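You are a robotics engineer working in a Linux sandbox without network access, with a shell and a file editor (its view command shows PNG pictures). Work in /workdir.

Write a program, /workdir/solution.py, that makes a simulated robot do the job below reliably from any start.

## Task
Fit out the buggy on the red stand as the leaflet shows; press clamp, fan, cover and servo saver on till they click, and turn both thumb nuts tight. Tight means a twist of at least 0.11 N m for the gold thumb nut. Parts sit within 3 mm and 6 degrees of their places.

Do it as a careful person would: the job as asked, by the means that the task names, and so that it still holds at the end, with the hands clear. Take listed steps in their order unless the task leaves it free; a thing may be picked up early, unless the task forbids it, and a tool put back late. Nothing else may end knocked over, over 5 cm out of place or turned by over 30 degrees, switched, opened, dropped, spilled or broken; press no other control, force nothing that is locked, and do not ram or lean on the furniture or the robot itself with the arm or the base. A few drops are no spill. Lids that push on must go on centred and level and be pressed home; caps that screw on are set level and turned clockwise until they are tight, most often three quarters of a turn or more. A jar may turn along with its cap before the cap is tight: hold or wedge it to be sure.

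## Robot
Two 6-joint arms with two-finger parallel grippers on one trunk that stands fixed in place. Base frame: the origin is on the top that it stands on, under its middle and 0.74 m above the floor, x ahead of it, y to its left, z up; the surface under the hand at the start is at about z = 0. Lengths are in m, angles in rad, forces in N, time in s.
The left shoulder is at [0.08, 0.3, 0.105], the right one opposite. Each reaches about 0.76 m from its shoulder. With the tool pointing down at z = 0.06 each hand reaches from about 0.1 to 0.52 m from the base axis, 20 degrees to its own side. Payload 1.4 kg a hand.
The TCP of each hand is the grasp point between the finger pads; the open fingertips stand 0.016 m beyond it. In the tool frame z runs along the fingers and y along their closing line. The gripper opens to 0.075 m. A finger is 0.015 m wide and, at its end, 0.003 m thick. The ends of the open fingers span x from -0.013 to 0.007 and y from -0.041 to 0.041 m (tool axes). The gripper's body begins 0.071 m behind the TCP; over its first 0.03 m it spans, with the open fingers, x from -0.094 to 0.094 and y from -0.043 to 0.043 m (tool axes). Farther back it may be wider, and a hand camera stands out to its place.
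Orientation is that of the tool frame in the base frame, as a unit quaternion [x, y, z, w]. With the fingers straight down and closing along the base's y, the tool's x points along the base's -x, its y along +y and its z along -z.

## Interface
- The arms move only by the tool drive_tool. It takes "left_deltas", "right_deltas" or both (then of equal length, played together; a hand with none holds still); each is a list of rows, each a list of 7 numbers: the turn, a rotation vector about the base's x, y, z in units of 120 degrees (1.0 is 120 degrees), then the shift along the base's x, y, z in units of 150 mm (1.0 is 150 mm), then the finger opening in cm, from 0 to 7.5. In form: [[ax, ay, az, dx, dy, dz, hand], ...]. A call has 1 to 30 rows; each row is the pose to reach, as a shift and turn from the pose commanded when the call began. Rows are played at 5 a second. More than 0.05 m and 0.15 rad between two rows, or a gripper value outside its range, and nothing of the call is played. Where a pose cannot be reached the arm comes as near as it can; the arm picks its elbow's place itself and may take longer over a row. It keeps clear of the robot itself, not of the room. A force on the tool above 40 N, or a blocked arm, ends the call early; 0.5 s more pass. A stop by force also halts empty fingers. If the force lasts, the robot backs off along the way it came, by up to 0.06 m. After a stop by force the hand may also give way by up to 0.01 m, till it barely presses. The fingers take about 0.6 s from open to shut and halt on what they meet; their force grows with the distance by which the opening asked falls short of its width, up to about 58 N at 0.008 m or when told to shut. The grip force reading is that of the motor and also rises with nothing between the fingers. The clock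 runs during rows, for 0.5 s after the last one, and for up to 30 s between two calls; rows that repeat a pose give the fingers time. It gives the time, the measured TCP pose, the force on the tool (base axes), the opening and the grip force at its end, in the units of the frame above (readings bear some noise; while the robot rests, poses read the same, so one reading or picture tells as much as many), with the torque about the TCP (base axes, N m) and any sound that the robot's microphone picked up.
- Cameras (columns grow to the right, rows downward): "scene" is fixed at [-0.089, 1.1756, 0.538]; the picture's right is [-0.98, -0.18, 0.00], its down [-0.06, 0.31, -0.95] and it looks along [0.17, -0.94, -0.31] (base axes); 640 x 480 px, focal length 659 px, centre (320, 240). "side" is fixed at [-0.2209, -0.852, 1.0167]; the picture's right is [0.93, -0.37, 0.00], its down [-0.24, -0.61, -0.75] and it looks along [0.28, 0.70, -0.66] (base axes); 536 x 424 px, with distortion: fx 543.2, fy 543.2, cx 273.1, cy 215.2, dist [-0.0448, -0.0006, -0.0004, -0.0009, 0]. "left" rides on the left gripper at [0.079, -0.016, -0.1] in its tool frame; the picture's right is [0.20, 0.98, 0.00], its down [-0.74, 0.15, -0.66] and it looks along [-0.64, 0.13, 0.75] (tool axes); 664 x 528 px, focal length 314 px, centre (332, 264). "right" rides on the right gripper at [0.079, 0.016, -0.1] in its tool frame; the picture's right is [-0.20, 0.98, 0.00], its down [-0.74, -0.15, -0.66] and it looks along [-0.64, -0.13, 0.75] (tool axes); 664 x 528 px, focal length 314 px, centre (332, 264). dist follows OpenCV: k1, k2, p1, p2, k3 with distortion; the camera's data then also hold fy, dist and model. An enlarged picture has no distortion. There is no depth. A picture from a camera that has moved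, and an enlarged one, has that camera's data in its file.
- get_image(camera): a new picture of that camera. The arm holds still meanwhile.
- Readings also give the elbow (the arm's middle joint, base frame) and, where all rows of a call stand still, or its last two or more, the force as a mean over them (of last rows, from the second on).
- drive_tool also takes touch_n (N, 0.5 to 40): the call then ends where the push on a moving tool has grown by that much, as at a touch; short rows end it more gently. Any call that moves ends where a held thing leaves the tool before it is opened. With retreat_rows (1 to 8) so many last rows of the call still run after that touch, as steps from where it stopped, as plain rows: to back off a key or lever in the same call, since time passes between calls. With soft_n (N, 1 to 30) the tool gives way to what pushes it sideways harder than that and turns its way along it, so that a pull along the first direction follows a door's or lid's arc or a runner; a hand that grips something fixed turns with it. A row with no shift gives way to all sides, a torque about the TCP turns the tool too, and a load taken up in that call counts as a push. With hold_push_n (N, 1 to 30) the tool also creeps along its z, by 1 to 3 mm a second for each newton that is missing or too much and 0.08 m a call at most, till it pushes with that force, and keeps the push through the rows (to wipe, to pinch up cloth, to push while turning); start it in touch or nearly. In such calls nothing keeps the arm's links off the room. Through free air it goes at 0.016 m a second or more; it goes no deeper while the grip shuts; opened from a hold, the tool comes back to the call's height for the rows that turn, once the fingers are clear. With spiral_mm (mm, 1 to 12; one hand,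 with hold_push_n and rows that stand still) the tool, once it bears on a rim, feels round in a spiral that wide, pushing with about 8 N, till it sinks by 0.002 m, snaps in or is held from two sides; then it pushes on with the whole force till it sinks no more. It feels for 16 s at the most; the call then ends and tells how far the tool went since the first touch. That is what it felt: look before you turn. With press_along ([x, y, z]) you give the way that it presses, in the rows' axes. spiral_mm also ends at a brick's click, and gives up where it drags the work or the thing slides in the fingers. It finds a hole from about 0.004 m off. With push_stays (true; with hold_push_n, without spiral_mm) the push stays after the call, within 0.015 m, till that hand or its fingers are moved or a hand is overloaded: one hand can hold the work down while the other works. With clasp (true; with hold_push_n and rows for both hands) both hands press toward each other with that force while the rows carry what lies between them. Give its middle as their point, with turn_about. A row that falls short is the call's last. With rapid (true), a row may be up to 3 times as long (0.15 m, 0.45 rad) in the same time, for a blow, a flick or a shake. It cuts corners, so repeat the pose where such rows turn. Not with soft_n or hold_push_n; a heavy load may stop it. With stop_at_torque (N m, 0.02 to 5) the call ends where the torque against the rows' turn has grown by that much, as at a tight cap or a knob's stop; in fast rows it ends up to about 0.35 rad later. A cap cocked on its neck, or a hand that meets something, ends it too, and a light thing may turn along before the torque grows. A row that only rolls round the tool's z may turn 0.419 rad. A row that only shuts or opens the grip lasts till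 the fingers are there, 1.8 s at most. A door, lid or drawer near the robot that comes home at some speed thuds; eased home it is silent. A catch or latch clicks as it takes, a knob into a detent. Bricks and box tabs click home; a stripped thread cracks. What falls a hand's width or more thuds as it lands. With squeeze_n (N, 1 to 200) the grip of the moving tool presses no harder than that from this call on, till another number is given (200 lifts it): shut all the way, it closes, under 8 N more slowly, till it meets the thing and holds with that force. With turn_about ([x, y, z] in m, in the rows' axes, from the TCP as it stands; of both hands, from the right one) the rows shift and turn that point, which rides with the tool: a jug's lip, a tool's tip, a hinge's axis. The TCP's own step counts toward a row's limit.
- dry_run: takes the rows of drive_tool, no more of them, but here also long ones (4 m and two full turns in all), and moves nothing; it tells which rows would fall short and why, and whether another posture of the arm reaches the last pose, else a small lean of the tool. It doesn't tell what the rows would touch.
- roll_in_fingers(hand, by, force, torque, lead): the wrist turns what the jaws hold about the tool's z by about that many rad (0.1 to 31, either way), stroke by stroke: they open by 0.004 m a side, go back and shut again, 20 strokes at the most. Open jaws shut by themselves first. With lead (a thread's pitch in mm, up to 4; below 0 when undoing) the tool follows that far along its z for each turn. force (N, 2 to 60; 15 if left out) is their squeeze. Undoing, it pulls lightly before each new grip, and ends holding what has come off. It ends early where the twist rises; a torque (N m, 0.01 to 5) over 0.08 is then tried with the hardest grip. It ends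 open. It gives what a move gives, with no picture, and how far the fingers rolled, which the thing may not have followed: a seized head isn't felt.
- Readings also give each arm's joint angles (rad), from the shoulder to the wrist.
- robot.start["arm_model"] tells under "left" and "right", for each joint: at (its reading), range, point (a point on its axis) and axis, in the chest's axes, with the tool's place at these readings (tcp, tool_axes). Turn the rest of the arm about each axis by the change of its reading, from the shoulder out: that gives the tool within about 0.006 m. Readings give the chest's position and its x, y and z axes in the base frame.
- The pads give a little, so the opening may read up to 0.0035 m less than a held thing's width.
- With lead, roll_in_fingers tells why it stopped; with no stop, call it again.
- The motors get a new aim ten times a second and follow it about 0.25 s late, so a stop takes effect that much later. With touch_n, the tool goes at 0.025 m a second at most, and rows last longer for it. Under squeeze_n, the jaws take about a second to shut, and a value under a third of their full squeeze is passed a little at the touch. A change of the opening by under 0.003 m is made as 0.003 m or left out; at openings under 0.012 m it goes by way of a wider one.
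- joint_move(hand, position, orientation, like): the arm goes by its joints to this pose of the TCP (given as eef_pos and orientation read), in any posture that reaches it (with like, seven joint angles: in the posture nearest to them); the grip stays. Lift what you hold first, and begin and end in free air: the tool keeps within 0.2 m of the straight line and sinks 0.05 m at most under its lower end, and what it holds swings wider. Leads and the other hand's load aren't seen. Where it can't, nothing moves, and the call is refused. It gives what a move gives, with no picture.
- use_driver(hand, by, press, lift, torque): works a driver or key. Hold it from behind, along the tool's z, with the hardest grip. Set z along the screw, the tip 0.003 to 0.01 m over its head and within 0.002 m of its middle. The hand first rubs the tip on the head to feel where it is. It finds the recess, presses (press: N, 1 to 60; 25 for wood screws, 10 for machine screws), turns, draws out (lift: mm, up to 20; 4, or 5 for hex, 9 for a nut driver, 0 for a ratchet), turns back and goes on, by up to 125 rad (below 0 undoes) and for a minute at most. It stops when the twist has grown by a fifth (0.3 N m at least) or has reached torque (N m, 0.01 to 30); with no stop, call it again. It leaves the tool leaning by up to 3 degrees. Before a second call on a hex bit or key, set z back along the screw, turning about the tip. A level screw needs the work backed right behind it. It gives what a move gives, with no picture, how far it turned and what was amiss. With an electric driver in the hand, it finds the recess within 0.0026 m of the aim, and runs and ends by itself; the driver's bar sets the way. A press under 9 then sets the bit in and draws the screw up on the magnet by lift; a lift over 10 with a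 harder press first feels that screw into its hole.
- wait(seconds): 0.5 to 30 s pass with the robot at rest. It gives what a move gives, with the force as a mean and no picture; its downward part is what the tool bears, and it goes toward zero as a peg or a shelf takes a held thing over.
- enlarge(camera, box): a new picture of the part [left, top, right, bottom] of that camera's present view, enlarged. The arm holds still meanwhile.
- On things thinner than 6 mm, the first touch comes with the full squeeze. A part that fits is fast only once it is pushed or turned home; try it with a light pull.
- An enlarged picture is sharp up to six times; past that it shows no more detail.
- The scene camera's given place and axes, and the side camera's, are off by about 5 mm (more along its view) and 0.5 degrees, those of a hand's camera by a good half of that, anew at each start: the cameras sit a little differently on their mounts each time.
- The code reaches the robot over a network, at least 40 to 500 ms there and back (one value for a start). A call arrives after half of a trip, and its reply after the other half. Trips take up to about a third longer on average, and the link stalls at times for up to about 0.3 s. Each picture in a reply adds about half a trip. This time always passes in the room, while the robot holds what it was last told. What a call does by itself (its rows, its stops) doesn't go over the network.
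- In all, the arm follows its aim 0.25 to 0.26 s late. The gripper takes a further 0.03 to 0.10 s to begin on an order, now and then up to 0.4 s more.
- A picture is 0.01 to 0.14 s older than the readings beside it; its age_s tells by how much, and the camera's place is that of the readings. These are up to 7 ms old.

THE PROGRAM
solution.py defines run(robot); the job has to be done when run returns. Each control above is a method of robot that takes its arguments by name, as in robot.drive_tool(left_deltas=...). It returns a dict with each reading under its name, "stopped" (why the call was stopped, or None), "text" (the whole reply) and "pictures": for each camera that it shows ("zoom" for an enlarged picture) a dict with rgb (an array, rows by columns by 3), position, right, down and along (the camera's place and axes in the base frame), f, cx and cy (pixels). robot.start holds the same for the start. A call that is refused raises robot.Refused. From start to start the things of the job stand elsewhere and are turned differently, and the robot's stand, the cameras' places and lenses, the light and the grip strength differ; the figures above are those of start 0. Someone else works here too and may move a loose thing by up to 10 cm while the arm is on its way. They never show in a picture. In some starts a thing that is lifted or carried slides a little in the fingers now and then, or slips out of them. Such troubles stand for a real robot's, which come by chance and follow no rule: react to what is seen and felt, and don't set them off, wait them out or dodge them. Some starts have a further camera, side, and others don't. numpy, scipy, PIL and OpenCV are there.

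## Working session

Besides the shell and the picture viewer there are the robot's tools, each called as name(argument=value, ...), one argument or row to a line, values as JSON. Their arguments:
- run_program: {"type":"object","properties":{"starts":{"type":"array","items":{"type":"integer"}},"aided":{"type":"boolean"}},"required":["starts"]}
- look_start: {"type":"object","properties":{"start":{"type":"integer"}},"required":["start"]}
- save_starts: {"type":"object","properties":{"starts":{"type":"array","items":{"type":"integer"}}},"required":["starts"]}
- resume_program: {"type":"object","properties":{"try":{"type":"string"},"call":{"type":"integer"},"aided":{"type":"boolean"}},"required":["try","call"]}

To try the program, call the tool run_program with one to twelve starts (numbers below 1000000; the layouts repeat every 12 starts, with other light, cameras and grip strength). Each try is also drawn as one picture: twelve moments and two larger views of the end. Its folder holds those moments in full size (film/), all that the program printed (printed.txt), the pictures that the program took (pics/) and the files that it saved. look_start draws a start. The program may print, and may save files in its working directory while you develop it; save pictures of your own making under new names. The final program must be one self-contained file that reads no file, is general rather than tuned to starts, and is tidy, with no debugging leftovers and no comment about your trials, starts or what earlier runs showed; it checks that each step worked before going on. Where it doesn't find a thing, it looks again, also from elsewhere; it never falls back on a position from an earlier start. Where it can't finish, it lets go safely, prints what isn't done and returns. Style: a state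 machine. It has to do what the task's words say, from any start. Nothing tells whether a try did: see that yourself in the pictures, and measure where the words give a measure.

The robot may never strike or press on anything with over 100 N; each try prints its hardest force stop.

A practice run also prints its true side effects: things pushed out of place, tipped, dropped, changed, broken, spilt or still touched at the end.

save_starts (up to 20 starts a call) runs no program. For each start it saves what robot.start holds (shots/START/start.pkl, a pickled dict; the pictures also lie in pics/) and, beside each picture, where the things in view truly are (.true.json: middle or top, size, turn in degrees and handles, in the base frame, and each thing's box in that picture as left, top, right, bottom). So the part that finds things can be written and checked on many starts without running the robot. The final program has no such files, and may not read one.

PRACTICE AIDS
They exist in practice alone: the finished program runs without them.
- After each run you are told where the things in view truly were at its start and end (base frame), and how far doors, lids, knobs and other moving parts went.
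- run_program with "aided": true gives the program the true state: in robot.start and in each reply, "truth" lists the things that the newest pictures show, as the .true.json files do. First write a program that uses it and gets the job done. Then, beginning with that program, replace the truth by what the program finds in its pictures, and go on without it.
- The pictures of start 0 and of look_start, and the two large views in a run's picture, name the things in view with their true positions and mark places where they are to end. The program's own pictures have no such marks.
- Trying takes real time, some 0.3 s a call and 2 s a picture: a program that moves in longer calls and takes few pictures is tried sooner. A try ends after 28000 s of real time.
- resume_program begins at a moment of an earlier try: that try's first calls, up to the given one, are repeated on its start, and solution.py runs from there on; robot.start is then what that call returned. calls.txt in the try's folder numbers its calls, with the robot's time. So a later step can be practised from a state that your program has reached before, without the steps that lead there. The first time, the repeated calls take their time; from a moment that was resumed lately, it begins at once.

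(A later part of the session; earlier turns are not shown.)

View /workdir/pics/a.png

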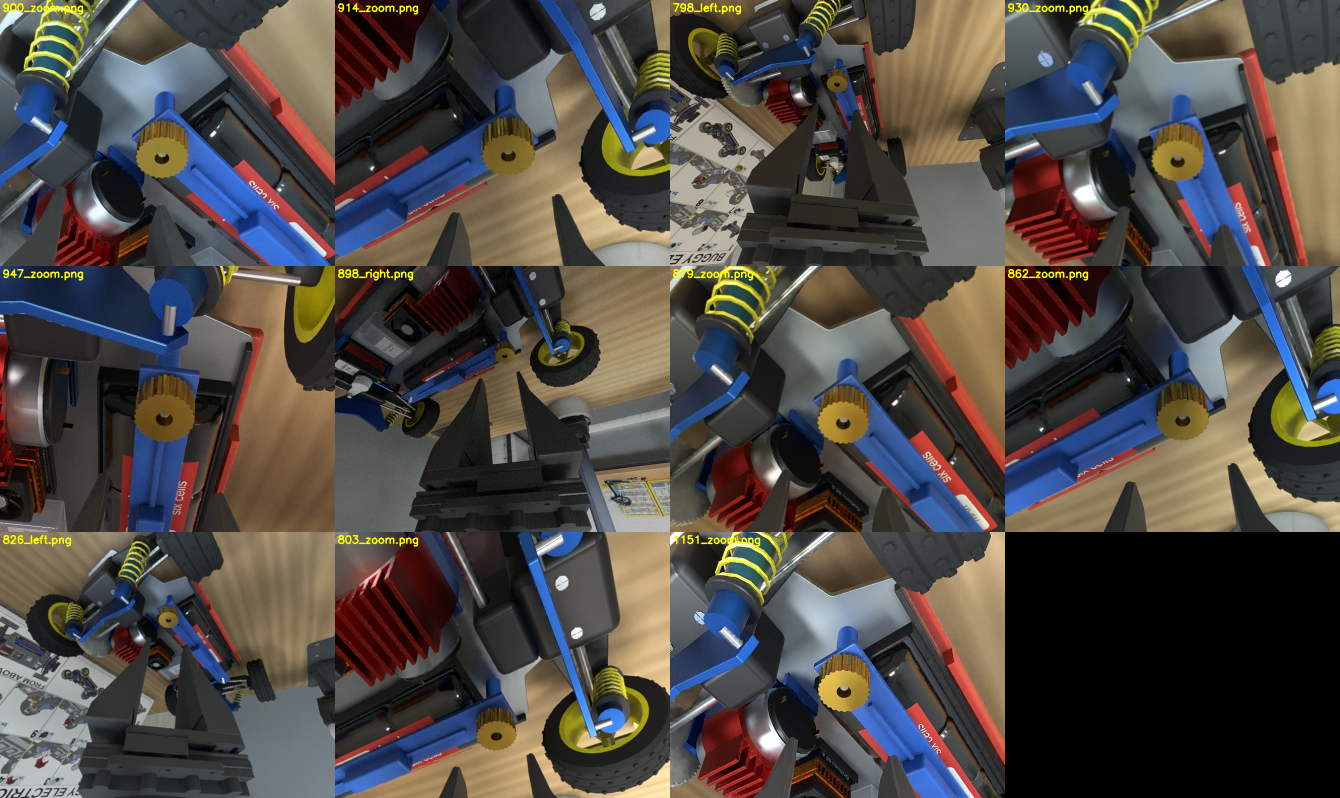

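```bash
cd /workdir && grep -n "Stopped\|relax\|suppress" src/*.py; sed -n '/^class Bench/,/^def /p' src/s7_grasps.py src/s8_sighting.py | head -150; for s in 159 160 161 162 163 164 165 167 168 170; do echo -n "$s: "; grep joint runs/056_start$s/calls.txt | awk '{printf "%s ", $2}'; echo; done
```

```text
src/s11_job.py:289:            with contextlib.suppress(*MISHAPS):
src/s11_job.py:294:            with contextlib.suppress(*MISHAPS):
src/s11_job.py:300:            with contextlib.suppress(*MISHAPS):
src/s6_arm.py:23:class Stopped(Trouble):
src/s6_arm.py:189:                self.relax()
src/s6_arm.py:190:                raise Stopped(f'the {self.hand} arm stopped: {reply["stopped"] or "a pose was out of reach"}')
src/s6_arm.py:192:    def relax(self):
src/s7_grasps.py:86:            arm.relax()
src/s9_handling.py:250:            with contextlib.suppress(Stopped):
src/s9_handling.py:399:        except Stopped as stop:
class Bench:
    """The arms and all things round them, in the frame that the buggy has at first."""

    def __init__(self, arms):
        self.arms, self.parts, self.buggy, self.table = arms, [], None, None
        self.random = np.random.default_rng(0)

    def fixtures(self):
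        feet = [(ARM_FOOT, arm.base @ pose(p=arm_base(hand) * (1, 1, 0))) for hand, arm in self.arms.items()]
        return [(BUGGY, self.buggy)] * (self.buggy is not None) + [(MAST, self.arms['left'].base), *feet]

    def shift_buggy(self, where):
        """Takes the buggy, with what has been fitted to it, to be elsewhere."""
        shift, self.buggy = where @ inv(self.buggy), where
        for part in self.parts:
            if part.seat is not None:
                part.where, part.seat = shift @ part.where, shift @ part.seat

    def things(self, without=None):
        return self.fixtures() + [self.table.clutter] + [part.thing for part in self.parts if part is not without]

    def screens(self, camera, lens, arm=None, q=None):
        """The pixels of a picture that known things take up. A hand's camera is given with its arm and that arm's posture."""
        things = [(shape, inv(camera) @ where) for shape, where in self.fixtures() + [part.thing for part in self.parts]]
        spheres = [arm_spheres(other.hand, other.frames(other.q), OPEN) for other in self.arms.values() if other is not arm]
        if arm:
            spheres.append(arm_spheres(arm.hand, arm.frames(q), 0)[:2])
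            things.append((hand_shape(round(arm.gap / MM)), inv(arm.mount)))
        return lens.cover(things, placed(inv(camera), np.vstack(sum(spheres, []))))

    def other(self, arm):
        return next(other for other in self.arms.values() if other is not arm)

    def space(self, arm, gap=0.0):
        other = self.other(arm)
        spheres = np.vstack(arm_spheres(other.hand, other.frames(other.q), OPEN))
        load = apply(arm.held, skin(arm.load.kind)) if arm.load else None
        return Space(arm, self.things(arm.load), spheres, max(gap, arm.gap), load)

    def park(self, arm):
        if joint_span(arm.q - PARKED[arm.hand]) > 0.04:
            self.move(arm, PARKED[arm.hand])

    def travel(self, arm, q, gap=None):
        """Moves an arm to a posture, once the other one is out of the way."""
        self.park(self.other(arm))
        self.move(arm, q, gap)

    def move(self, arm, q, gap=None):
        space = self.space(arm, gap or 0.0)
        way = arm.load and space.careful_route(arm.q, q, functools.partial(self.carrying_risks, arm)) or space.route(arm.q, q)
        if way is None:
            raise Trouble(f'the {arm.hand} arm has no free way')
        arm.sag = np.zeros(6)
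        arm.follow([posture for corner in way[1:-1] for posture in (corner, corner)] + [q], gap)
        if joint_span(arm.q - q) > 0.012:
            note('off after travel', (arm.q - q) * 1000)  # DEV
            arm.relax()
            arm.follow([q])

    def carrying_risks(self, arm, q):
        """How bad it would be in these postures if the load fell, from high up or not on the open table, or if it swung."""
        tools, points = arm.tool(q), corners_round(arm.load.kind, arm.held, 0)
        middles, ends = apply(tools @ arm.held, arm.load.kind.shape.middle), points[norm(points - TIP) > 0.05]
        below = middles * (1, 1, 0)
        risks = middles[:, 2].clip(0.05) / 0.05 + np.minimum(openness_costs(self, below, arm.load), 4) + edge_costs(self, below)
        if len(ends):
            swung = apply(tools, np.vstack(apply(SWINGS, ends)))
            risks += 500 * (0.02 - distance_to(self.things(arm.load), swung, 0.02).min(-1).clip(0))
        return risks

    def planned_space(self, arm, without):
        """The room that an arm will have once the other one is parked."""
        other = self.other(arm)
        spheres = np.vstack(arm_spheres(other.hand, other.frames(PARKED[other.hand]), OPEN))
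        return Space(arm, self.things(without), spheres, OPEN)


def corners_round(kind, where, pad=0.012):
159: 1531.7 1757.2 1763.7 2086.0 2092.2 
160: 1874.5 1884.1 1925.0 2185.9 2196.2 
161: 1558.8 1569.3 1833.3 1840.0 
162: 405.4 441.2 735.2 1106.0 1695.6 1705.8 1968.8 1979.5 
163: 302.8 1632.9 1639.2 1937.7 1943.9 
164: 282.1 1995.8 2005.2 2348.4 2359.5 
165: 96.3 390.9 1101.2 1150.4 1246.5 1554.8 1564.0 1923.2 1934.2 
167: 1282.9 1600.1 1609.7 1628.0 1888.1 1898.7 
168: 192.5 1765.2 1775.0 2094.6 2105.9 
170: 47.3 186.6 243.2 444.7 686.9 720.3 742.9 1043.0 1069.3 1092.0 1139.1 1325.3 2187.1 2194.9 2450.4 2456.5 
```

```bash
cd /workdir && cmp solution.py bak/solution_056.py && sed -n 1,30p solution.py; grep -n -i "start [0-9]\|trial\|debug\|earlier run\|truth\|open(\|pickle\|import os\|TODO\|XXX" solution.py; grep -n "#" solution.py | grep -v "# ---" | cut -c1-170
```

```text
"""Fits out the buggy as the leaflet shows.

The hand cameras find the buggy and, by it, how far each arm truly is from its readings. They then find the parts on the
table. Part by part the robot plans a grasp (by way of a free place or a push with the strap where need be), looks at
the part in its fingers and at the seat, feels the part into place, presses it on or screws it tight, and checks it.
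The state machine is the class Job at the end of this file.
"""
import contextlib
import copy
import functools
import itertools
import types

import cv2
import numpy as np
from scipy import ndimage, stats
from scipy.sparse import csgraph, csr_matrix
from scipy.spatial import ConvexHull
from scipy.spatial.transform import Rotation

# ----------------------------------------------------------------------------------------------------------------------
# Poses (4 x 4 matrices; most functions also take stacks of them)
# ----------------------------------------------------------------------------------------------------------------------
MM = 0.001
DEG = np.pi / 180
X, Y, Z = np.eye(3)


def rot(axis, angle):
    """Rotation about the x (0), y (1) or z (2) axis."""
22:# Poses (4 x 4 matrices; most functions also take stacks of them)
129:# Arm kinematics. Joints: base turn, shoulder, elbow, wrist pitch, wrist swing, wrist roll; the same signs on both arms.
194:# Shapes: unions of coloured convex solids, given in mm
393:# The buggy on its stand, in the buggy's frame: the origin lies on the table midway between the axles, y points to the
394:# nose and z up
439:# The kit. A part's frame has the buggy's axes once the part is seated, and its origin in the underside.
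572:# The robot's own shape
630:# Pictures, and the fitting of shapes to the edges in them
695:TONES = {  # spans of warmth (as a share of the wood's), of tint (away from green) and of log brightness over the wood's
995:# Room for the arms
1198:# An arm: its true kinematics, learnt from pictures of the buggy, its motion and its camera
1207:ERROR_SPREAD = np.r_[0.025, 0.025, 0.01, 0.006, 0.008, 0.02,        # the arm's foot: shift and turn
1208:                     0.001, 0.012, 0.012, 0.06, 0.06, 0.06,         # the joints' zeros
1209:                     0.001, 0.002, 0.003, 0.008, 0.008, 0.005,      # the joints' give, rad per N m
1210:                     0.0015, 0.0015, 0.0015, 0.005, 0.005, 0.001]   # the hand on the wrist: shift and turn
1312:    # Kinematics
1368:    # Motion
1454:    # Pictures
1490:# What is known of the bench, and the choice of grasps
1493:SWINGS = pose(p=TIP) @ pose(rot(1, np.array([-26, 26]) * DEG)) @ pose(p=-TIP)   # how far a load may turn in the fingers
1816:# Moves: straight to the goal, or by way of a free place on the table for another grasp or the other arm
1953:# Raking: a part that the fingers cannot get at is pushed into the open with the edge or the end of the strap
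2088:# Sightings: of the fingers, of the buggy, and of parts whose place is roughly known
2322:# Handwork
2324:NUT_TWIST = 0.13     # N m; the stop goes by what the twist has beyond the joints' friction
2325:NUT_SQUEEZE = 40     # N; with this grip the fingers slip on the knurl before the thread can strip
2359:    # Taking and leaving
2501:    # Raking
2522:    # Seating
2661:    # Tightening
2697:# The table: how high unknown things may stand on it
2792:# Finding the buggy and the parts
3002:# The job, as a state machine: each state is a method that returns the next one
3043:    # Getting to know the bench
3097:    # Choosing what to do next
3146:    # Moving and fitting parts
3252:    # Setbacks and the end
```

run_program(
  starts=[171,172,173,174,175,176,177,178,179,180,181,182],
)

```text
start 171: the program ran to its end; ended at 2677 s after 1318 calls; force stops 0; side effects: none; picture: runs/057_start171/film.png
truly, at the start (base frame, m): silver buggy motor middle [0.49, 0.076, 0.018], turned -179.0 degrees; orange speed controller middle [0.362, 0.163, 0.012], turned -133.0 degrees; purple receiver middle [0.412, 0.23, 0.008], turned -97.0 degrees; red banded servo middle [0.209, 0.221, 0.021], turned -179.0 degrees; long stick pack middle [0.348, -0.134, 0.012], turned 48.0 degrees; blue battery strap middle [0.199, -0.113, 0.007], turned 98.0 degrees; red finned motor clamp middle [0.606, -0.146, 0.013], turned 64.0 degrees; black cooling fan middle [0.482, 0.179, 0.006], turned -144.0 degrees; clear receiver cover middle [0.111, 0.157, 0.01], turned 55.0 degrees; white servo saver middle [0.146, 0.067, 0.006], turned 165.0 degrees; gold thumb nut middle [0.423, 0.015, 0.006], turned 0.0 degrees; gold thumb nut middle [0.463, -0.11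, 0.006], turned -52.0 degrees; boxed shocks middle [0.342, -0.32, 0.011], turned -90.0 degrees; club address label middle [0.5, -0.358, 0.075], turned -90.0 degrees; front right buggy wheel middle [0.407, 0.175, 0.062], turned to -0.0 degrees (shut 0.0, open 360.0); boxed bearings middle [0.392, -0.398, 0.012], turned -90.0 degrees
truly, at the end (base frame, m): silver buggy motor middle [0.355, -0.024, 0.063], turned 1.0 degrees; orange speed controller middle [0.352, 0.027, 0.055], turned 90.0 degrees; purple receiver middle [0.352, 0.075, 0.051], turned -90.0 degrees; red banded servo middle [0.351, 0.12, 0.064], turned -90.0 degrees; long stick pack middle [0.284, 0.044, 0.055], turned -89.0 degrees; blue battery strap middle [0.284, 0.044, 0.074], turned -90.0 degrees; red finned motor clamp middle [0.351, -0.024, 0.077], turned -89.0 degrees; black cooling fan middle [0.352, 0.027, 0.069], turned -179.0 degrees; clear receiver cover middle [0.352, 0.075, 0.053], turned 91.0 degrees; white servo saver middle [0.342, 0.128, 0.086], turned -90.0 degrees; gold thumb nut middle [0.297, -0.059, 0.049], turned 45.0 degrees; gold thumb nut middle [0.285, -0.036, 0.076], turned 66.0 degrees; brown spares carton left bottom flap middle [0.25, -0.535, 0.008], turned to 0.0 degrees (shut 90.0, open 0.0); brown spares carton front bottom flap middle [0.246, -0.565, 0.002], turned to 0.0 degrees (shut 90.0, open 0.0); boxed servo middle [0.242, -0.398, 0.013], turned -90.0 degrees; brown spares carton left wall middle [0.332, -0.535, 0.008], turned to 2.0 degrees (shut 90.0, open 0.0)
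truly, parts that move: front right buggy wheel turns from 0 (shut) to 360 (open) degrees: -0 at the start, -0 to -0 on the way, -0 at the end; front left buggy wheel turns from 0 (shut) to 360 (open) degrees: -0 at the start, -0 to -0 on the way, -0 at the end; rear right buggy wheel turns from 0 (shut) to 360 (open) degrees: -0 at the start, -0 to -0 on the way, -0 at the end; rear left buggy wheel turns from 0 (shut) to 360 (open) degrees: -0 at the start, -0 to -0 on the way, -0 at the end; brown spares carton left bottom flap turns from 90 (shut) to 0 (open) degrees: 0 at the start, 0 to 0 on the way, 0 at the end; brown spares carton front bottom flap turns from 90 (shut) to 0 (open) degrees: 0 at the start, 0 to 0 on the way, 0 at the end; brown spares carton left wall turns from 90 (shut) to 0 (open) degrees: 2 at the start, 2 to 2 on the way, 2 at the end
  443 s: the motor is fitted
  555 s: the clamp is fitted
  909 s: the speed controller is fitted
  955 s: the fan is fitted
  995 s: the receiver is fitted
 1040 s: the cover is fitted
 1128 s: the servo is fitted
 1171 s: the servo saver is fitted
 1373 s: the pack is fitted
 1429 s: the strap is fitted
 1564 s: setback, as the thumb nut is not on its stud
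 1962 s: the thumb nut is fitted
 1994 s: setback, as the fingers do not get round the thumb nut
 2133 s: setback, as the thumb nut is not where it was
 2215 s: setback, as the thumb nut is not where it was
 2310 s: setback, as the fingers do not get round the thumb nut
 2339 s: setback, as the fingers do not get round the thumb nut
 2370 s: setback, as the fingers do not get round the thumb nut
 2455 s: setback, as the fingers do not get round the thumb nut
 2477 s: setback, as the thumb nut is not where it was
 2554 s: setback, as the thumb nut is not where it was
 2650 s: setback, as the thumb nut is not where it was
 2672 s: setback, as the thumb nut is not where it was
 2672 s: giving up, as the thumb nut is not where it was; not fitted: thumb nut
 2677 s: 11 of 12 parts are fitted

start 172: the program ran to its end; ended at 2242 s after 1013 calls; force stops 0; side effects: none; picture: runs/057_start172/film.png
truly, at the start (base frame, m): silver buggy motor middle [0.417, -0.024, 0.018], turned -165.0 degrees; orange speed controller middle [0.138, 0.213, 0.012], turned -74.0 degrees; purple receiver middle [0.193, 0.297, 0.008], turned 110.0 degrees; red banded servo middle [0.112, 0.112, 0.021], turned 19.0 degrees; long stick pack middle [0.219, -0.136, 0.012], turned -152.0 degrees; blue battery strap middle [0.308, -0.226, 0.007], turned 2.0 degrees; red finned motor clamp middle [0.377, -0.158, 0.013], turned -132.0 degrees; black cooling fan middle [0.424, 0.037, 0.006], turned 70.0 degrees; clear receiver cover middle [0.295, 0.213, 0.01], turned -12.0 degrees; white servo saver middle [0.342, 0.301, 0.006], turned 34.0 degrees; gold thumb nut middle [0.194, 0.167, 0.006], turned -55.0 degrees; gold thumb nut middle [0.11, -0.102, 0.006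], turned 74.0 degrees; club address label middle [0.45, -0.358, 0.075], turned -90.0 degrees; label feeder middle [0.476, -0.358, 0.038], turned -90.0 degrees; front right buggy wheel middle [0.357, 0.175, 0.062], turned to -0.0 degrees (shut 0.0, open 360.0); boxed shocks middle [0.292, -0.32, 0.011], turned -90.0 degrees
truly, at the end (base frame, m): silver buggy motor middle [0.304, -0.023, 0.063], turned 0.0 degrees; orange speed controller middle [0.302, 0.028, 0.055], turned -90.0 degrees; purple receiver middle [0.303, 0.075, 0.051], turned -90.0 degrees; red banded servo middle [0.302, 0.121, 0.064], turned -90.0 degrees; long stick pack middle [0.234, 0.045, 0.055], turned -90.0 degrees; blue battery strap middle [0.234, 0.045, 0.074], turned 90.0 degrees; red finned motor clamp middle [0.3, -0.023, 0.077], turned -91.0 degrees; black cooling fan middle [0.302, 0.028, 0.069], turned -178.0 degrees; clear receiver cover middle [0.302, 0.076, 0.053], turned -90.0 degrees; white servo saver middle [0.292, 0.129, 0.086], turned -90.0 degrees; gold thumb nut middle [0.234, 0.125, 0.076], turned 174.0 degrees; gold thumb nut middle [0.234, -0.035, 0.076], turned 50.0 degrees; brown spares carton left bottom flap middle [0.2, -0.535, 0.008], turned to 0.0 degrees (shut 90.0, open 0.0); brown spares carton left wall middle [0.282, -0.535, 0.008], turned to 2.0 degrees (shut 90.0, open 0.0); brown spares carton front bottom flap middle [0.196, -0.565, 0.002], turned to 0.0 degrees (shut 90.0, open 0.0); boxed servo middle [0.192, -0.398, 0.013], turned -90.0 degrees
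truly, parts that move: front right buggy wheel turns from 0 (shut) to 360 (open) degrees: -0 at the start, -0 to -0 on the way, -0 at the end; front left buggy wheel turns from 0 (shut) to 360 (open) degrees: -0 at the start, -0 to -0 on the way, -0 at the end; rear right buggy wheel turns from 0 (shut) to 360 (open) degrees: -0 at the start, -0 to -0 on the way, -0 at the end; rear left buggy wheel turns from 0 (shut) to 360 (open) degrees: -0 at the start, -8.8 to -0 on the way, -8.8 at the end; brown spares carton left bottom flap turns from 90 (shut) to 0 (open) degrees: 0 at the start, 0 to 0 on the way, 0 at the end; brown spares carton left wall turns from 90 (shut) to 0 (open) degrees: 2 at the start, 2 to 2 on the way, 2 at the end; brown spares carton front bottom flap turns from 90 (shut) to 0 (open) degrees: 0 at the start, 0 to 0 on the way, 0 at the end
  429 s: the motor is fitted
  558 s: the clamp is fitted
  618 s: setback, as the left arm stopped: a pose was out of reach
  841 s: the speed controller is fitted
  905 s: the fan is fitted
  954 s: the receiver is fitted
 1059 s: the cover is fitted
 1108 s: the servo is fitted
 1159 s: the servo saver is fitted
 1522 s: the pack is fitted
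 1657 s: the strap is fitted
 1945 s: the thumb nut is fitted
 2237 s: the thumb nut is fitted
 2242 s: 12 of 12 parts are fitted

start 173: the program ran to its end; ended at 2201 s after 995 calls; force stops 0; side effects: none; picture: runs/057_start173/film.png
truly, at the start (base frame, m): silver buggy motor middle [0.143, 0.093, 0.018], turned -133.0 degrees; orange speed controller middle [0.126, 0.421, 0.012], turned 117.0 degrees; purple receiver middle [0.438, 0.422, 0.008], turned 106.0 degrees; red banded servo middle [0.359, 0.453, 0.021], turned 141.0 degrees; long stick pack middle [0.368, 0.073, 0.012], turned -10.0 degrees; blue battery strap middle [0.327, -0.099, 0.007], turned 2.0 degrees; red finned motor clamp middle [0.405, -0.01, 0.013], turned 121.0 degrees; black cooling fan middle [0.138, 0.229, 0.006], turned 86.0 degrees; clear receiver cover middle [0.191, 0.328, 0.01], turned 161.0 degrees; white servo saver middle [0.375, 0.396, 0.006], turned 6.0 degrees; gold thumb nut middle [0.317, 0.323, 0.006], turned -103.0 degrees; gold thumb nut middle [0.419, 0.306, 0.006], turned 128.0 degrees; front right buggy wheel middle [0.407, 0.325, 0.062], turned to -0.2 degrees (shut 0.0, open 360.0); boxed bearings middle [0.392, -0.248, 0.012], turned -90.0 degrees; buggy chassis middle [0.32, 0.204, 0.076], turned -90.0 degrees; club address label middle [0.5, -0.208, 0.075], turned -90.0 degrees
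truly, at the end (base frame, m): silver buggy motor middle [0.353, 0.126, 0.063], turned 0.0 degrees; orange speed controller middle [0.352, 0.178, 0.055], turned 90.0 degrees; purple receiver middle [0.352, 0.225, 0.051], turned -90.0 degrees; red banded servo middle [0.352, 0.27, 0.064], turned -90.0 degrees; long stick pack middle [0.284, 0.195, 0.055], turned -91.0 degrees; blue battery strap middle [0.284, 0.195, 0.074], turned 89.0 degrees; red finned motor clamp middle [0.349, 0.127, 0.077], turned -90.0 degrees; black cooling fan middle [0.352, 0.178, 0.069], turned 180.0 degrees; clear receiver cover middle [0.352, 0.226, 0.053], turned 89.0 degrees; white servo saver middle [0.342, 0.279, 0.086], turned -91.0 degrees; gold thumb nut middle [0.284, 0.275, 0.076], turned -76.0 degrees; gold thumb nut middle [0.283, 0.115, 0.076], turned 8.0 degrees; front left buggy wheel middle [0.233, 0.325, 0.062], turned to -0.1 degrees (shut 0.0, open 360.0); brown spares carton back bottom flap middle [0.246, -0.555, 0.011], turned to 0.0 degrees (shut 90.0, open 0.0); brown spares carton back wall middle [0.332, -0.555, 0.011], turned to 178.0 degrees (shut 90.0, open 0.0); front right buggy wheel middle [0.407, 0.324, 0.062], turned to -0.1 degrees (shut 0.0, open 360.0)
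truly, parts that move: front right buggy wheel turns from 0 (shut) to 360 (open) degrees: -0.2 at the start, -0.2 to -0.1 on the way, -0.1 at the end; front left buggy wheel turns from 0 (shut) to 360 (open) degrees: -0 at the start, -0.1 to 0.1 on the way, -0.1 at the end; rear right buggy wheel turns from 0 (shut) to 360 (open) degrees: -0 at the start, -0 to 0.1 on the way, 0.1 at the end; rear left buggy wheel turns from 0 (shut) to 360 (open) degrees: -0 at the start, -0 to 5.3 on the way, 5.3 at the end; brown spares carton back bottom flap turns from 90 (shut) to 0 (open) degrees: 0 at the start, 0 to 0 on the way, 0 at the end; brown spares carton back wall turns from 90 (shut) to 0 (open) degrees: 178 at the start, 178 to 178 on the way, 178 at the end; brown spares carton front bottom flap turns from 90 (shut) to 0 (open) degrees: 0 at the start, 0 to 0 on the way, 0 at the end; brown spares carton left wall turns from 90 (shut) to 0 (open) degrees: 2 at the start, 2 to 2 on the way, 2 at the end
  547 s: the motor is fitted
  677 s: the clamp is fitted
  752 s: the speed controller is fitted
  806 s: the fan is fitted
  889 s: the receiver is fitted
 1068 s: the cover is fitted
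 1162 s: the servo is fitted
 1211 s: the servo saver is fitted
 1384 s: the pack is fitted
 1663 s: the strap is fitted
 1932 s: the thumb nut is fitted
 2196 s: the thumb nut is fitted
 2200 s: 12 of 12 parts are fitted

start 174: the program ran to its end; ended at 2123 s after 930 calls; force stops 0; side effects: none; picture: runs/057_start174/film.png
truly, at the start (base frame, m): silver buggy motor middle [0.585, -0.146, 0.018], turned -88.0 degrees; orange speed controller middle [0.414, 0.293, 0.012], turned 170.0 degrees; purple receiver middle [0.306, 0.354, 0.008], turned 123.0 degrees; red banded servo middle [0.277, 0.3, 0.021], turned 110.0 degrees; long stick pack middle [0.208, -0.085, 0.012], turned -11.0 degrees; blue battery strap middle [0.243, -0.189, 0.007], turned 21.0 degrees; black cooling fan middle [0.427, 0.097, 0.006], turned 42.0 degrees; clear receiver cover middle [0.188, 0.258, 0.01], turned -89.0 degrees; white servo saver middle [0.186, 0.16, 0.006], turned 58.0 degrees; gold thumb nut middle [0.272, 0.201, 0.006], turned 105.0 degrees; front right buggy wheel middle [0.407, 0.225, 0.062], turned to -0.0 degrees (shut 0.0, open 360.0); club address label middle [0.5, -0.308, 0.075], turned -90.0 degrees; boxed bearings middle [0.392, -0.348, 0.012], turned -90.0 degrees; boxed shocks middle [0.342, -0.27, 0.011], turned -90.0 degrees; boxed pinions middle [0.325, -0.348, 0.01], turned -90.0 degrees; label feeder middle [0.526, -0.308, 0.038], turned -90.0 degrees
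truly, at the end (base frame, m): silver buggy motor middle [0.353, 0.027, 0.063], turned 0.0 degrees; orange speed controller middle [0.351, 0.078, 0.055], turned 90.0 degrees; purple receiver middle [0.352, 0.126, 0.051], turned -90.0 degrees; red banded servo middle [0.351, 0.171, 0.064], turned -90.0 degrees; long stick pack middle [0.285, 0.096, 0.055], turned -90.0 degrees; blue battery strap middle [0.284, 0.096, 0.074], turned -90.0 degrees; red finned motor clamp middle [0.35, 0.027, 0.077], turned 90.0 degrees; black cooling fan middle [0.351, 0.078, 0.069], turned 0.0 degrees; clear receiver cover middle [0.352, 0.126, 0.053], turned 90.0 degrees; white servo saver middle [0.341, 0.179, 0.086], turned -90.0 degrees; gold thumb nut middle [0.283, 0.175, 0.076], turned 122.0 degrees; gold thumb nut middle [0.284, 0.015, 0.076], turned 41.0 degrees; brown spares carton left bottom flap middle [0.25, -0.485, 0.008], turned to 0.0 degrees (shut 90.0, open 0.0); brown spares carton front bottom flap middle [0.246, -0.515, 0.002], turned to 0.0 degrees (shut 90.0, open 0.0); brown spares carton left wall middle [0.332, -0.485, 0.008], turned to 2.0 degrees (shut 90.0, open 0.0); brown spares carton back bottom flap middle [0.246, -0.655, 0.011], turned to 0.0 degrees (shut 90.0, open 0.0)
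truly, parts that move: front right buggy wheel turns from 0 (shut) to 360 (open) degrees: -0 at the start, -0 to -0 on the way, -0 at the end; front left buggy wheel turns from 0 (shut) to 360 (open) degrees: -0 at the start, -0 to -0 on the way, -0 at the end; rear right buggy wheel turns from 0 (shut) to 360 (open) degrees: -0 at the start, -0 to -0 on the way, -0 at the end; rear left buggy wheel turns from 0 (shut) to 360 (open) degrees: -0 at the start, -0 to -0 on the way, -0 at the end; brown spares carton left bottom flap turns from 90 (shut) to 0 (open) degrees: 0 at the start, 0 to 0 on the way, 0 at the end; brown spares carton front bottom flap turns from 90 (shut) to 0 (open) degrees: 0 at the start, 0 to 0 on the way, 0 at the end; brown spares carton left wall turns from 90 (shut) to 0 (open) degrees: 2 at the start, 2 to 2 on the way, 2 at the end; brown spares carton back bottom flap turns from 90 (shut) to 0 (open) degrees: 0 at the start, 0 to 0 on the way, 0 at the end
  484 s: the motor is fitted
  637 s: the clamp is fitted
  702 s: the speed controller is fitted
  760 s: the fan is fitted
  817 s: the receiver is fitted
  832 s: setback, as the left arm stopped: a pose was out of reach
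 1024 s: the cover is fitted
 1112 s: the servo is fitted
 1163 s: the servo saver is fitted
 1290 s: the pack is fitted
 1556 s: the strap is fitted
 1829 s: the thumb nut is fitted
 2118 s: the thumb nut is fitted
 2123 s: 12 of 12 parts are fitted

start 175: the program ran to its end; ended at 1859 s after 980 calls; force stops 0; side effects: none; picture: runs/057_start175/film.png
truly, at the start (base frame, m): silver buggy motor middle [0.359, 0.091, 0.018], turned 157.0 degrees; orange speed controller middle [0.081, 0.531, 0.012], turned 8.0 degrees; purple receiver middle [0.217, 0.322, 0.008], turned 81.0 degrees; red banded servo middle [0.454, 0.617, 0.021], turned -88.0 degrees; long stick pack middle [0.204, 0.087, 0.012], turned 1.0 degrees; blue battery strap middle [0.365, 0.015, 0.007], turned -6.0 degrees; red finned motor clamp middle [0.509, 0.189, 0.013], turned 132.0 degrees; black cooling fan middle [0.453, 0.311, 0.006], turned 99.0 degrees; clear receiver cover middle [0.554, 0.563, 0.01], turned 123.0 degrees; white servo saver middle [0.384, 0.179, 0.006], turned -169.0 degrees; gold thumb nut middle [0.287, 0.453, 0.006], turned -101.0 degrees; gold thumb nut middle [0.45, 0.227, 0.006], turned 0.0 degrees; buggy chassis middle [0.32, 0.304, 0.076], turned -90.0 degrees; brown spares carton left top flap middle [0.414, -0.285, 0.008], turned to 0.0 degrees (shut 90.0, open 0.0); brown spares carton front top flap middle [0.418, -0.315, 0.002], turned to 0.0 degrees (shut 90.0, open 0.0); brown spares carton left wall middle [0.332, -0.285, 0.008], turned to 2.0 degrees (shut 90.0, open 0.0)
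truly, at the end (base frame, m): silver buggy motor middle [0.353, 0.227, 0.063], turned 0.0 degrees; orange speed controller middle [0.352, 0.278, 0.055], turned -90.0 degrees; purple receiver middle [0.351, 0.326, 0.051], turned -90.0 degrees; red banded servo middle [0.351, 0.371, 0.064], turned -90.0 degrees; long stick pack middle [0.283, 0.295, 0.055], turned -90.0 degrees; blue battery strap middle [0.283, 0.294, 0.074], turned 90.0 degrees; red finned motor clamp middle [0.349, 0.227, 0.077], turned -90.0 degrees; black cooling fan middle [0.352, 0.278, 0.069], turned 180.0 degrees; clear receiver cover middle [0.352, 0.326, 0.053], turned -90.0 degrees; white servo saver middle [0.338, 0.378, 0.086], turned -70.0 degrees; gold thumb nut middle [0.284, 0.375, 0.076], turned -137.0 degrees; gold thumb nut middle [0.283, 0.215, 0.076], turned -21.0 degrees; front left buggy wheel middle [0.233, 0.425, 0.062], turned to -0.0 degrees (shut 0.0, open 360.0); brown spares carton back bottom flap middle [0.246, -0.455, 0.011], turned to 0.0 degrees (shut 90.0, open 0.0); brown spares carton right bottom flap middle [0.25, -0.485, 0.004], turned to -0.0 degrees (shut 90.0, open 0.0); front right buggy wheel middle [0.407, 0.425, 0.062], turned to -0.0 degrees (shut 0.0, open 360.0)
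truly, parts that move: brown spares carton left top flap turns from 90 (shut) to 0 (open) degrees: 0 at the start, 0 to 0 on the way, 0 at the end; brown spares carton front top flap turns from 90 (shut) to 0 (open) degrees: 0 at the start, 0 to 0 on the way, 0 at the end; brown spares carton left wall turns from 90 (shut) to 0 (open) degrees: 2 at the start, 2 to 2 on the way, 2 at the end; rear right buggy wheel turns from 0 (shut) to 360 (open) degrees: -0 at the start, -0 to -0 on the way, -0 at the end; front right buggy wheel turns from 0 (shut) to 360 (open) degrees: -0 at the start, -0 to -0 on the way, -0 at the end; rear left buggy wheel turns from 0 (shut) to 360 (open) degrees: -0 at the start, -0 to -0 on the way, -0 at the end; front left buggy wheel turns from 0 (shut) to 360 (open) degrees: -0 at the start, -0 to -0 on the way, -0 at the end; brown spares carton back bottom flap turns from 90 (shut) to 0 (open) degrees: 0 at the start, 0 to 0 on the way, 0 at the end
  372 s: the motor is fitted
  496 s: the clamp is fitted
  543 s: the speed controller is fitted
  590 s: the fan is fitted
  838 s: the receiver is fitted
  910 s: the cover is fitted
  952 s: the servo is fitted
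 1145 s: setback, as the servo saver does not sit well in the fingers
 1212 s: the servo saver is fitted
 1267 s: the pack is fitted
 1309 s: the strap is fitted
 1565 s: the thumb nut is fitted
 1855 s: the thumb nut is fitted
 1859 s: 12 of 12 parts are fitted

start 176: the program ran to its end; ended at 2039 s after 818 calls; force stops 0; side effects: none; picture: runs/057_start176/film.png
truly, at the start (base frame, m): silver buggy motor middle [0.438, -0.06, 0.018], turned 67.0 degrees; orange speed controller middle [0.424, 0.298, 0.012], turned 41.0 degrees; purple receiver middle [0.434, 0.372, 0.008], turned -144.0 degrees; red banded servo middle [0.464, 0.083, 0.021], turned 83.0 degrees; long stick pack middle [0.34, -0.095, 0.012], turned -70.0 degrees; blue battery strap middle [0.187, -0.148, 0.007], turned -19.0 degrees; red finned motor clamp middle [0.529, -0.171, 0.013], turned -120.0 degrees; black cooling fan middle [0.119, 0.233, 0.006], turned -172.0 degrees; clear receiver cover middle [0.177, -0.053, 0.01], turned 113.0 degrees; white servo saver middle [0.434, 0.227, 0.006], turned -6.0 degrees; gold thumb nut middle [0.225, 0.103, 0.006], turned -11.0 degrees; gold thumb nut middle [0.327, -0.193, 0.006], turned -87.0 degrees; front right buggy wheel middle [0.407, 0.225, 0.062], turned to -0.0 degrees (shut 0.0, open 360.0); club address label middle [0.5, -0.308, 0.075], turned -90.0 degrees; boxed bearings middle [0.392, -0.348, 0.012], turned -90.0 degrees; boxed shocks middle [0.342, -0.27, 0.011], turned -90.0 degrees
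truly, at the end (base frame, m): silver buggy motor middle [0.354, 0.027, 0.063], turned 0.0 degrees; orange speed controller middle [0.351, 0.077, 0.055], turned -90.0 degrees; purple receiver middle [0.352, 0.126, 0.051], turned -90.0 degrees; red banded servo middle [0.351, 0.17, 0.064], turned -90.0 degrees; long stick pack middle [0.285, 0.095, 0.055], turned -90.0 degrees; blue battery strap middle [0.283, 0.095, 0.074], turned 90.0 degrees; red finned motor clamp middle [0.35, 0.027, 0.077], turned -89.0 degrees; black cooling fan middle [0.351, 0.077, 0.069], turned 1.0 degrees; clear receiver cover middle [0.352, 0.126, 0.053], turned -90.0 degrees; white servo saver middle [0.341, 0.179, 0.086], turned -90.0 degrees; gold thumb nut middle [0.284, 0.015, 0.076], turned -123.0 degrees; gold thumb nut middle [0.283, 0.175, 0.076], turned 117.0 degrees; brown spares carton left bottom flap middle [0.25, -0.485, 0.008], turned to 0.0 degrees (shut 90.0, open 0.0); boxed servo middle [0.242, -0.348, 0.013], turned -90.0 degrees; boxed pinions middle [0.325, -0.348, 0.01], turned -90.0 degrees; boxed motor middle [0.245, -0.27, 0.02], turned -90.0 degrees
truly, parts that move: front right buggy wheel turns from 0 (shut) to 360 (open) degrees: -0 at the start, -0 to -0 on the way, -0 at the end; front left buggy wheel turns from 0 (shut) to 360 (open) degrees: -0 at the start, -0 to -0 on the way, -0 at the end; rear right buggy wheel turns from 0 (shut) to 360 (open) degrees: -0 at the start, -0 to -0 on the way, -0 at the end; rear left buggy wheel turns from 0 (shut) to 360 (open) degrees: -0 at the start, -0 to -0 on the way, -0 at the end; brown spares carton left bottom flap turns from 90 (shut) to 0 (open) degrees: 0 at the start, 0 to 0 on the way, 0 at the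 end; brown spares carton front bottom flap turns from 90 (shut) to 0 (open) degrees: 0 at the start, 0 to 0 on the way, 0 at the end; brown spares carton left wall turns from 90 (shut) to 0 (open) degrees: 2 at the start, 2 to 2 on the way, 2 at the end
  522 s: the motor is fitted
  627 s: the clamp is fitted
  699 s: the speed controller is fitted
  915 s: the fan is fitted
  971 s: the receiver is fitted
 1036 s: the cover is fitted
 1134 s: the servo is fitted
 1199 s: the servo saver is fitted
 1316 s: the pack is fitted
 1372 s: the strap is fitted
 1674 s: the thumb nut is fitted
 2034 s: the thumb nut is fitted
 2039 s: 12 of 12 parts are fitted

start 177: the program ran to its end; ended at 2123 s after 933 calls; force stops 0; side effects: none; picture: runs/057_start177/film.png
truly, at the start (base frame, m): silver buggy motor middle [0.415, -0.186, 0.018], turned 94.0 degrees; orange speed controller middle [0.355, 0.242, 0.012], turned 103.0 degrees; purple receiver middle [0.254, 0.342, 0.008], turned -19.0 degrees; red banded servo middle [0.074, 0.143, 0.021], turned -156.0 degrees; long stick pack middle [0.132, -0.009, 0.012], turned 101.0 degrees; blue battery strap middle [0.151, -0.179, 0.007], turned -14.0 degrees; red finned motor clamp middle [0.396, -0.059, 0.013], turned 95.0 degrees; black cooling fan middle [0.432, 0.25, 0.006], turned 71.0 degrees; white servo saver middle [0.139, 0.202, 0.006], turned -157.0 degrees; gold thumb nut middle [0.285, -0.163, 0.006], turned -4.0 degrees; gold thumb nut middle [0.015, 0.088, 0.006], turned -146.0 degrees; club address label middle [0.45, -0.358, 0.075], turned -90.0 degrees; label feeder middle [0.476, -0.358, 0.038], turned -90.0 degrees; front right buggy wheel middle [0.357, 0.175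, 0.062], turned to -0.0 degrees (shut 0.0, open 360.0); boxed shocks middle [0.292, -0.32, 0.011], turned -90.0 degrees; boxed bearings middle [0.342, -0.398, 0.012], turned -90.0 degrees
truly, at the end (base frame, m): silver buggy motor middle [0.304, -0.023, 0.063], turned 0.0 degrees; orange speed controller middle [0.301, 0.027, 0.055], turned -90.0 degrees; purple receiver middle [0.301, 0.075, 0.051], turned -90.0 degrees; red banded servo middle [0.301, 0.12, 0.064], turned -90.0 degrees; long stick pack middle [0.234, 0.045, 0.055], turned -90.0 degrees; blue battery strap middle [0.234, 0.044, 0.074], turned 90.0 degrees; red finned motor clamp middle [0.3, -0.024, 0.077], turned -90.0 degrees; black cooling fan middle [0.301, 0.027, 0.069], turned -1.0 degrees; clear receiver cover middle [0.302, 0.075, 0.053], turned -90.0 degrees; white servo saver middle [0.291, 0.128, 0.086], turned -89.0 degrees; gold thumb nut middle [0.234, -0.036, 0.076], turned 78.0 degrees; gold thumb nut middle [0.233, 0.124, 0.076], turned -103.0 degrees; brown spares carton left bottom flap middle [0.2, -0.535, 0.008], turned to 0.0 degrees (shut 90.0, open 0.0); brown spares carton left wall middle [0.282, -0.535, 0.008], turned to 2.0 degrees (shut 90.0, open 0.0); boxed servo middle [0.192, -0.398, 0.013], turned -90.0 degrees; boxed pinions middle [0.275, -0.398, 0.01], turned -90.0 degrees
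truly, parts that move: front right buggy wheel turns from 0 (shut) to 360 (open) degrees: -0 at the start, -0 to -0 on the way, -0 at the end; front left buggy wheel turns from 0 (shut) to 360 (open) degrees: -0 at the start, -0 to -0 on the way, -0 at the end; brown spares carton left wall turns from 90 (shut) to 0 (open) degrees: 2 at the start, 2 to 2 on the way, 2 at the end; rear right buggy wheel turns from 0 (shut) to 360 (open) degrees: -0 at the start, -0 to 0.8 on the way, 0.6 at the end; rear left buggy wheel turns from 0 (shut) to 360 (open) degrees: -0 at the start, -0 to -0 on the way, -0 at the end; brown spares carton front bottom flap turns from 90 (shut) to 0 (open) degrees: 0 at the start, 0 to 0 on the way, 0 at the end; brown spares carton left bottom flap turns from 90 (shut) to 0 (open) degrees: 0 at the start, 0 to 0 on the way, 0 at the end; brown spares carton left top flap turns from 90 (shut) to 0 (open) degrees: 0 at the start, 0 to 0 on the way, 0 at the end
  412 s: the motor is fitted
  573 s: the clamp is fitted
  634 s: the speed controller is fitted
  694 s: the fan is fitted
  747 s: the receiver is fitted
  846 s: the cover is fitted
  894 s: the servo is fitted
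 1084 s: the servo saver is fitted
 1165 s: setback, as the left arm stopped: stopped in row 4 (left hand): the held thing left the tool; the commanded pose is now the measured one
 1225 s: the pack is fitted
 1276 s: the strap is fitted
 1576 s: the thumb nut is fitted
 2118 s: the thumb nut is fitted
 2123 s: 12 of 12 parts are fitted

start 178: the program ran to its end; ended at 1947 s after 867 calls; force stops 0; side effects: none; picture: runs/057_start178/film.png
truly, at the start (base frame, m): silver buggy motor middle [0.412, -0.019, 0.018], turned 138.0 degrees; orange speed controller middle [0.307, 0.222, 0.012], turned 135.0 degrees; purple receiver middle [0.121, 0.122, 0.008], turned 110.0 degrees; red banded servo middle [0.146, 0.234, 0.021], turned -151.0 degrees; long stick pack middle [0.186, -0.159, 0.012], turned -15.0 degrees; blue battery strap middle [0.191, -0.226, 0.007], turned 1.0 degrees; red finned motor clamp middle [0.39, -0.151, 0.013], turned 117.0 degrees; black cooling fan middle [0.352, 0.289, 0.006], turned 177.0 degrees; clear receiver cover middle [0.116, -0.006, 0.01], turned -91.0 degrees; white servo saver middle [0.178, 0.024, 0.006], turned -27.0 degrees; gold thumb nut middle [0.298, 0.284, 0.006], turned 53.0 degrees; gold thumb nut middle [0.364, -0.3, 0.006], turned 135.0 degrees; club address label middle [0.45, -0.358, 0.075], turned -90.0 degrees; label feeder middle [0.476, -0.358, 0.038], turned -90.0 degrees; front right buggy wheel middle [0.357, 0.175, 0.062], turned to -0.0 degrees (shut 0.0, open 360.0); boxed shocks middle [0.292, -0.32, 0.011], turned -90.0 degrees
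truly, at the end (base frame, m): silver buggy motor middle [0.303, -0.024, 0.063], turned 0.0 degrees; orange speed controller middle [0.301, 0.028, 0.055], turned 90.0 degrees; purple receiver middle [0.302, 0.076, 0.051], turned -90.0 degrees; red banded servo middle [0.302, 0.121, 0.064], turned -90.0 degrees; long stick pack middle [0.234, 0.046, 0.055], turned -90.0 degrees; blue battery strap middle [0.234, 0.045, 0.074], turned -90.0 degrees; red finned motor clamp middle [0.3, -0.023, 0.077], turned 89.0 degrees; black cooling fan middle [0.301, 0.028, 0.069], turned 90.0 degrees; clear receiver cover middle [0.302, 0.076, 0.053], turned -90.0 degrees; white servo saver middle [0.292, 0.129, 0.086], turned -90.0 degrees; gold thumb nut middle [0.234, -0.035, 0.076], turned 120.0 degrees; gold thumb nut middle [0.234, 0.125, 0.076], turned -144.0 degrees; brown spares carton left bottom flap middle [0.2, -0.535, 0.008], turned to 0.0 degrees (shut 90.0, open 0.0); brown spares carton left wall middle [0.282, -0.535, 0.008], turned to 2.0 degrees (shut 90.0, open 0.0); brown spares carton front bottom flap middle [0.196, -0.565, 0.002], turned to 0.0 degrees (shut 90.0, open 0.0); boxed servo middle [0.192, -0.398, 0.013], turned -90.0 degrees
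truly, parts that move: front right buggy wheel turns from 0 (shut) to 360 (open) degrees: -0 at the start, -0 to -0 on the way, -0 at the end; front left buggy wheel turns from 0 (shut) to 360 (open) degrees: -0 at the start, -64.8 to -0 on the way, -64.8 at the end; rear right buggy wheel turns from 0 (shut) to 360 (open) degrees: -0 at the start, -0 to -0 on the way, -0 at the end; rear left buggy wheel turns from 0 (shut) to 360 (open) degrees: -0 at the start, -0 to -0 on the way, -0 at the end; brown spares carton left bottom flap turns from 90 (shut) to 0 (open) degrees: 0 at the start, 0 to 0 on the way, 0 at the end; brown spares carton left wall turns from 90 (shut) to 0 (open) degrees: 2 at the start, 2 to 2 on the way, 2 at the end; brown spares carton front bottom flap turns from 90 (shut) to 0 (open) degrees: 0 at the start, 0 to 0 on the way, 0 at the end
  419 s: the motor is fitted
  561 s: the clamp is fitted
  658 s: the speed controller is fitted
  710 s: the fan is fitted
  774 s: the receiver is fitted
  832 s: the cover is fitted
 1048 s: the servo is fitted
 1147 s: the servo saver is fitted
 1280 s: the pack is fitted
 1348 s: the strap is fitted
 1656 s: the thumb nut is fitted
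 1942 s: the thumb nut is fitted
 1947 s: 12 of 12 parts are fitted

start 179: the program ran to its end; ended at 2048 s after 893 calls; force stops 0; side effects: none; picture: runs/057_start179/film.png
truly, at the start (base frame, m): silver buggy motor middle [0.269, -0.157, 0.018], turned -8.0 degrees; orange speed controller middle [0.31, -0.077, 0.012], turned 32.0 degrees; purple receiver middle [0.428, 0.025, 0.008], turned 163.0 degrees; red banded servo middle [0.185, 0.246, 0.021], turned -100.0 degrees; long stick pack middle [0.117, -0.137, 0.012], turned -33.0 degrees; blue battery strap middle [0.368, -0.269, 0.007], turned 89.0 degrees; red finned motor clamp middle [0.448, -0.23, 0.013], turned 95.0 degrees; black cooling fan middle [0.272, 0.206, 0.006], turned -175.0 degrees; clear receiver cover middle [0.162, 0.324, 0.01], turned -164.0 degrees; white servo saver middle [0.37, -0.011, 0.006], turned 55.0 degrees; gold thumb nut middle [0.378, 0.317, 0.006], turned -20.0 degrees; gold thumb nut middle [0.384, -0.087, 0.006], turned 109.0 degrees; club address label middle [0.45, -0.358, 0.075], turned -90.0 degrees; label feeder middle [0.476, -0.358, 0.038], turned -90.0 degrees; front right buggy wheel middle [0.357, 0.175, 0.062], turned to -0.0 degrees (shut 0.0, open 360.0); boxed shocks middle [0.292, -0.32, 0.011], turned -90.0 degrees
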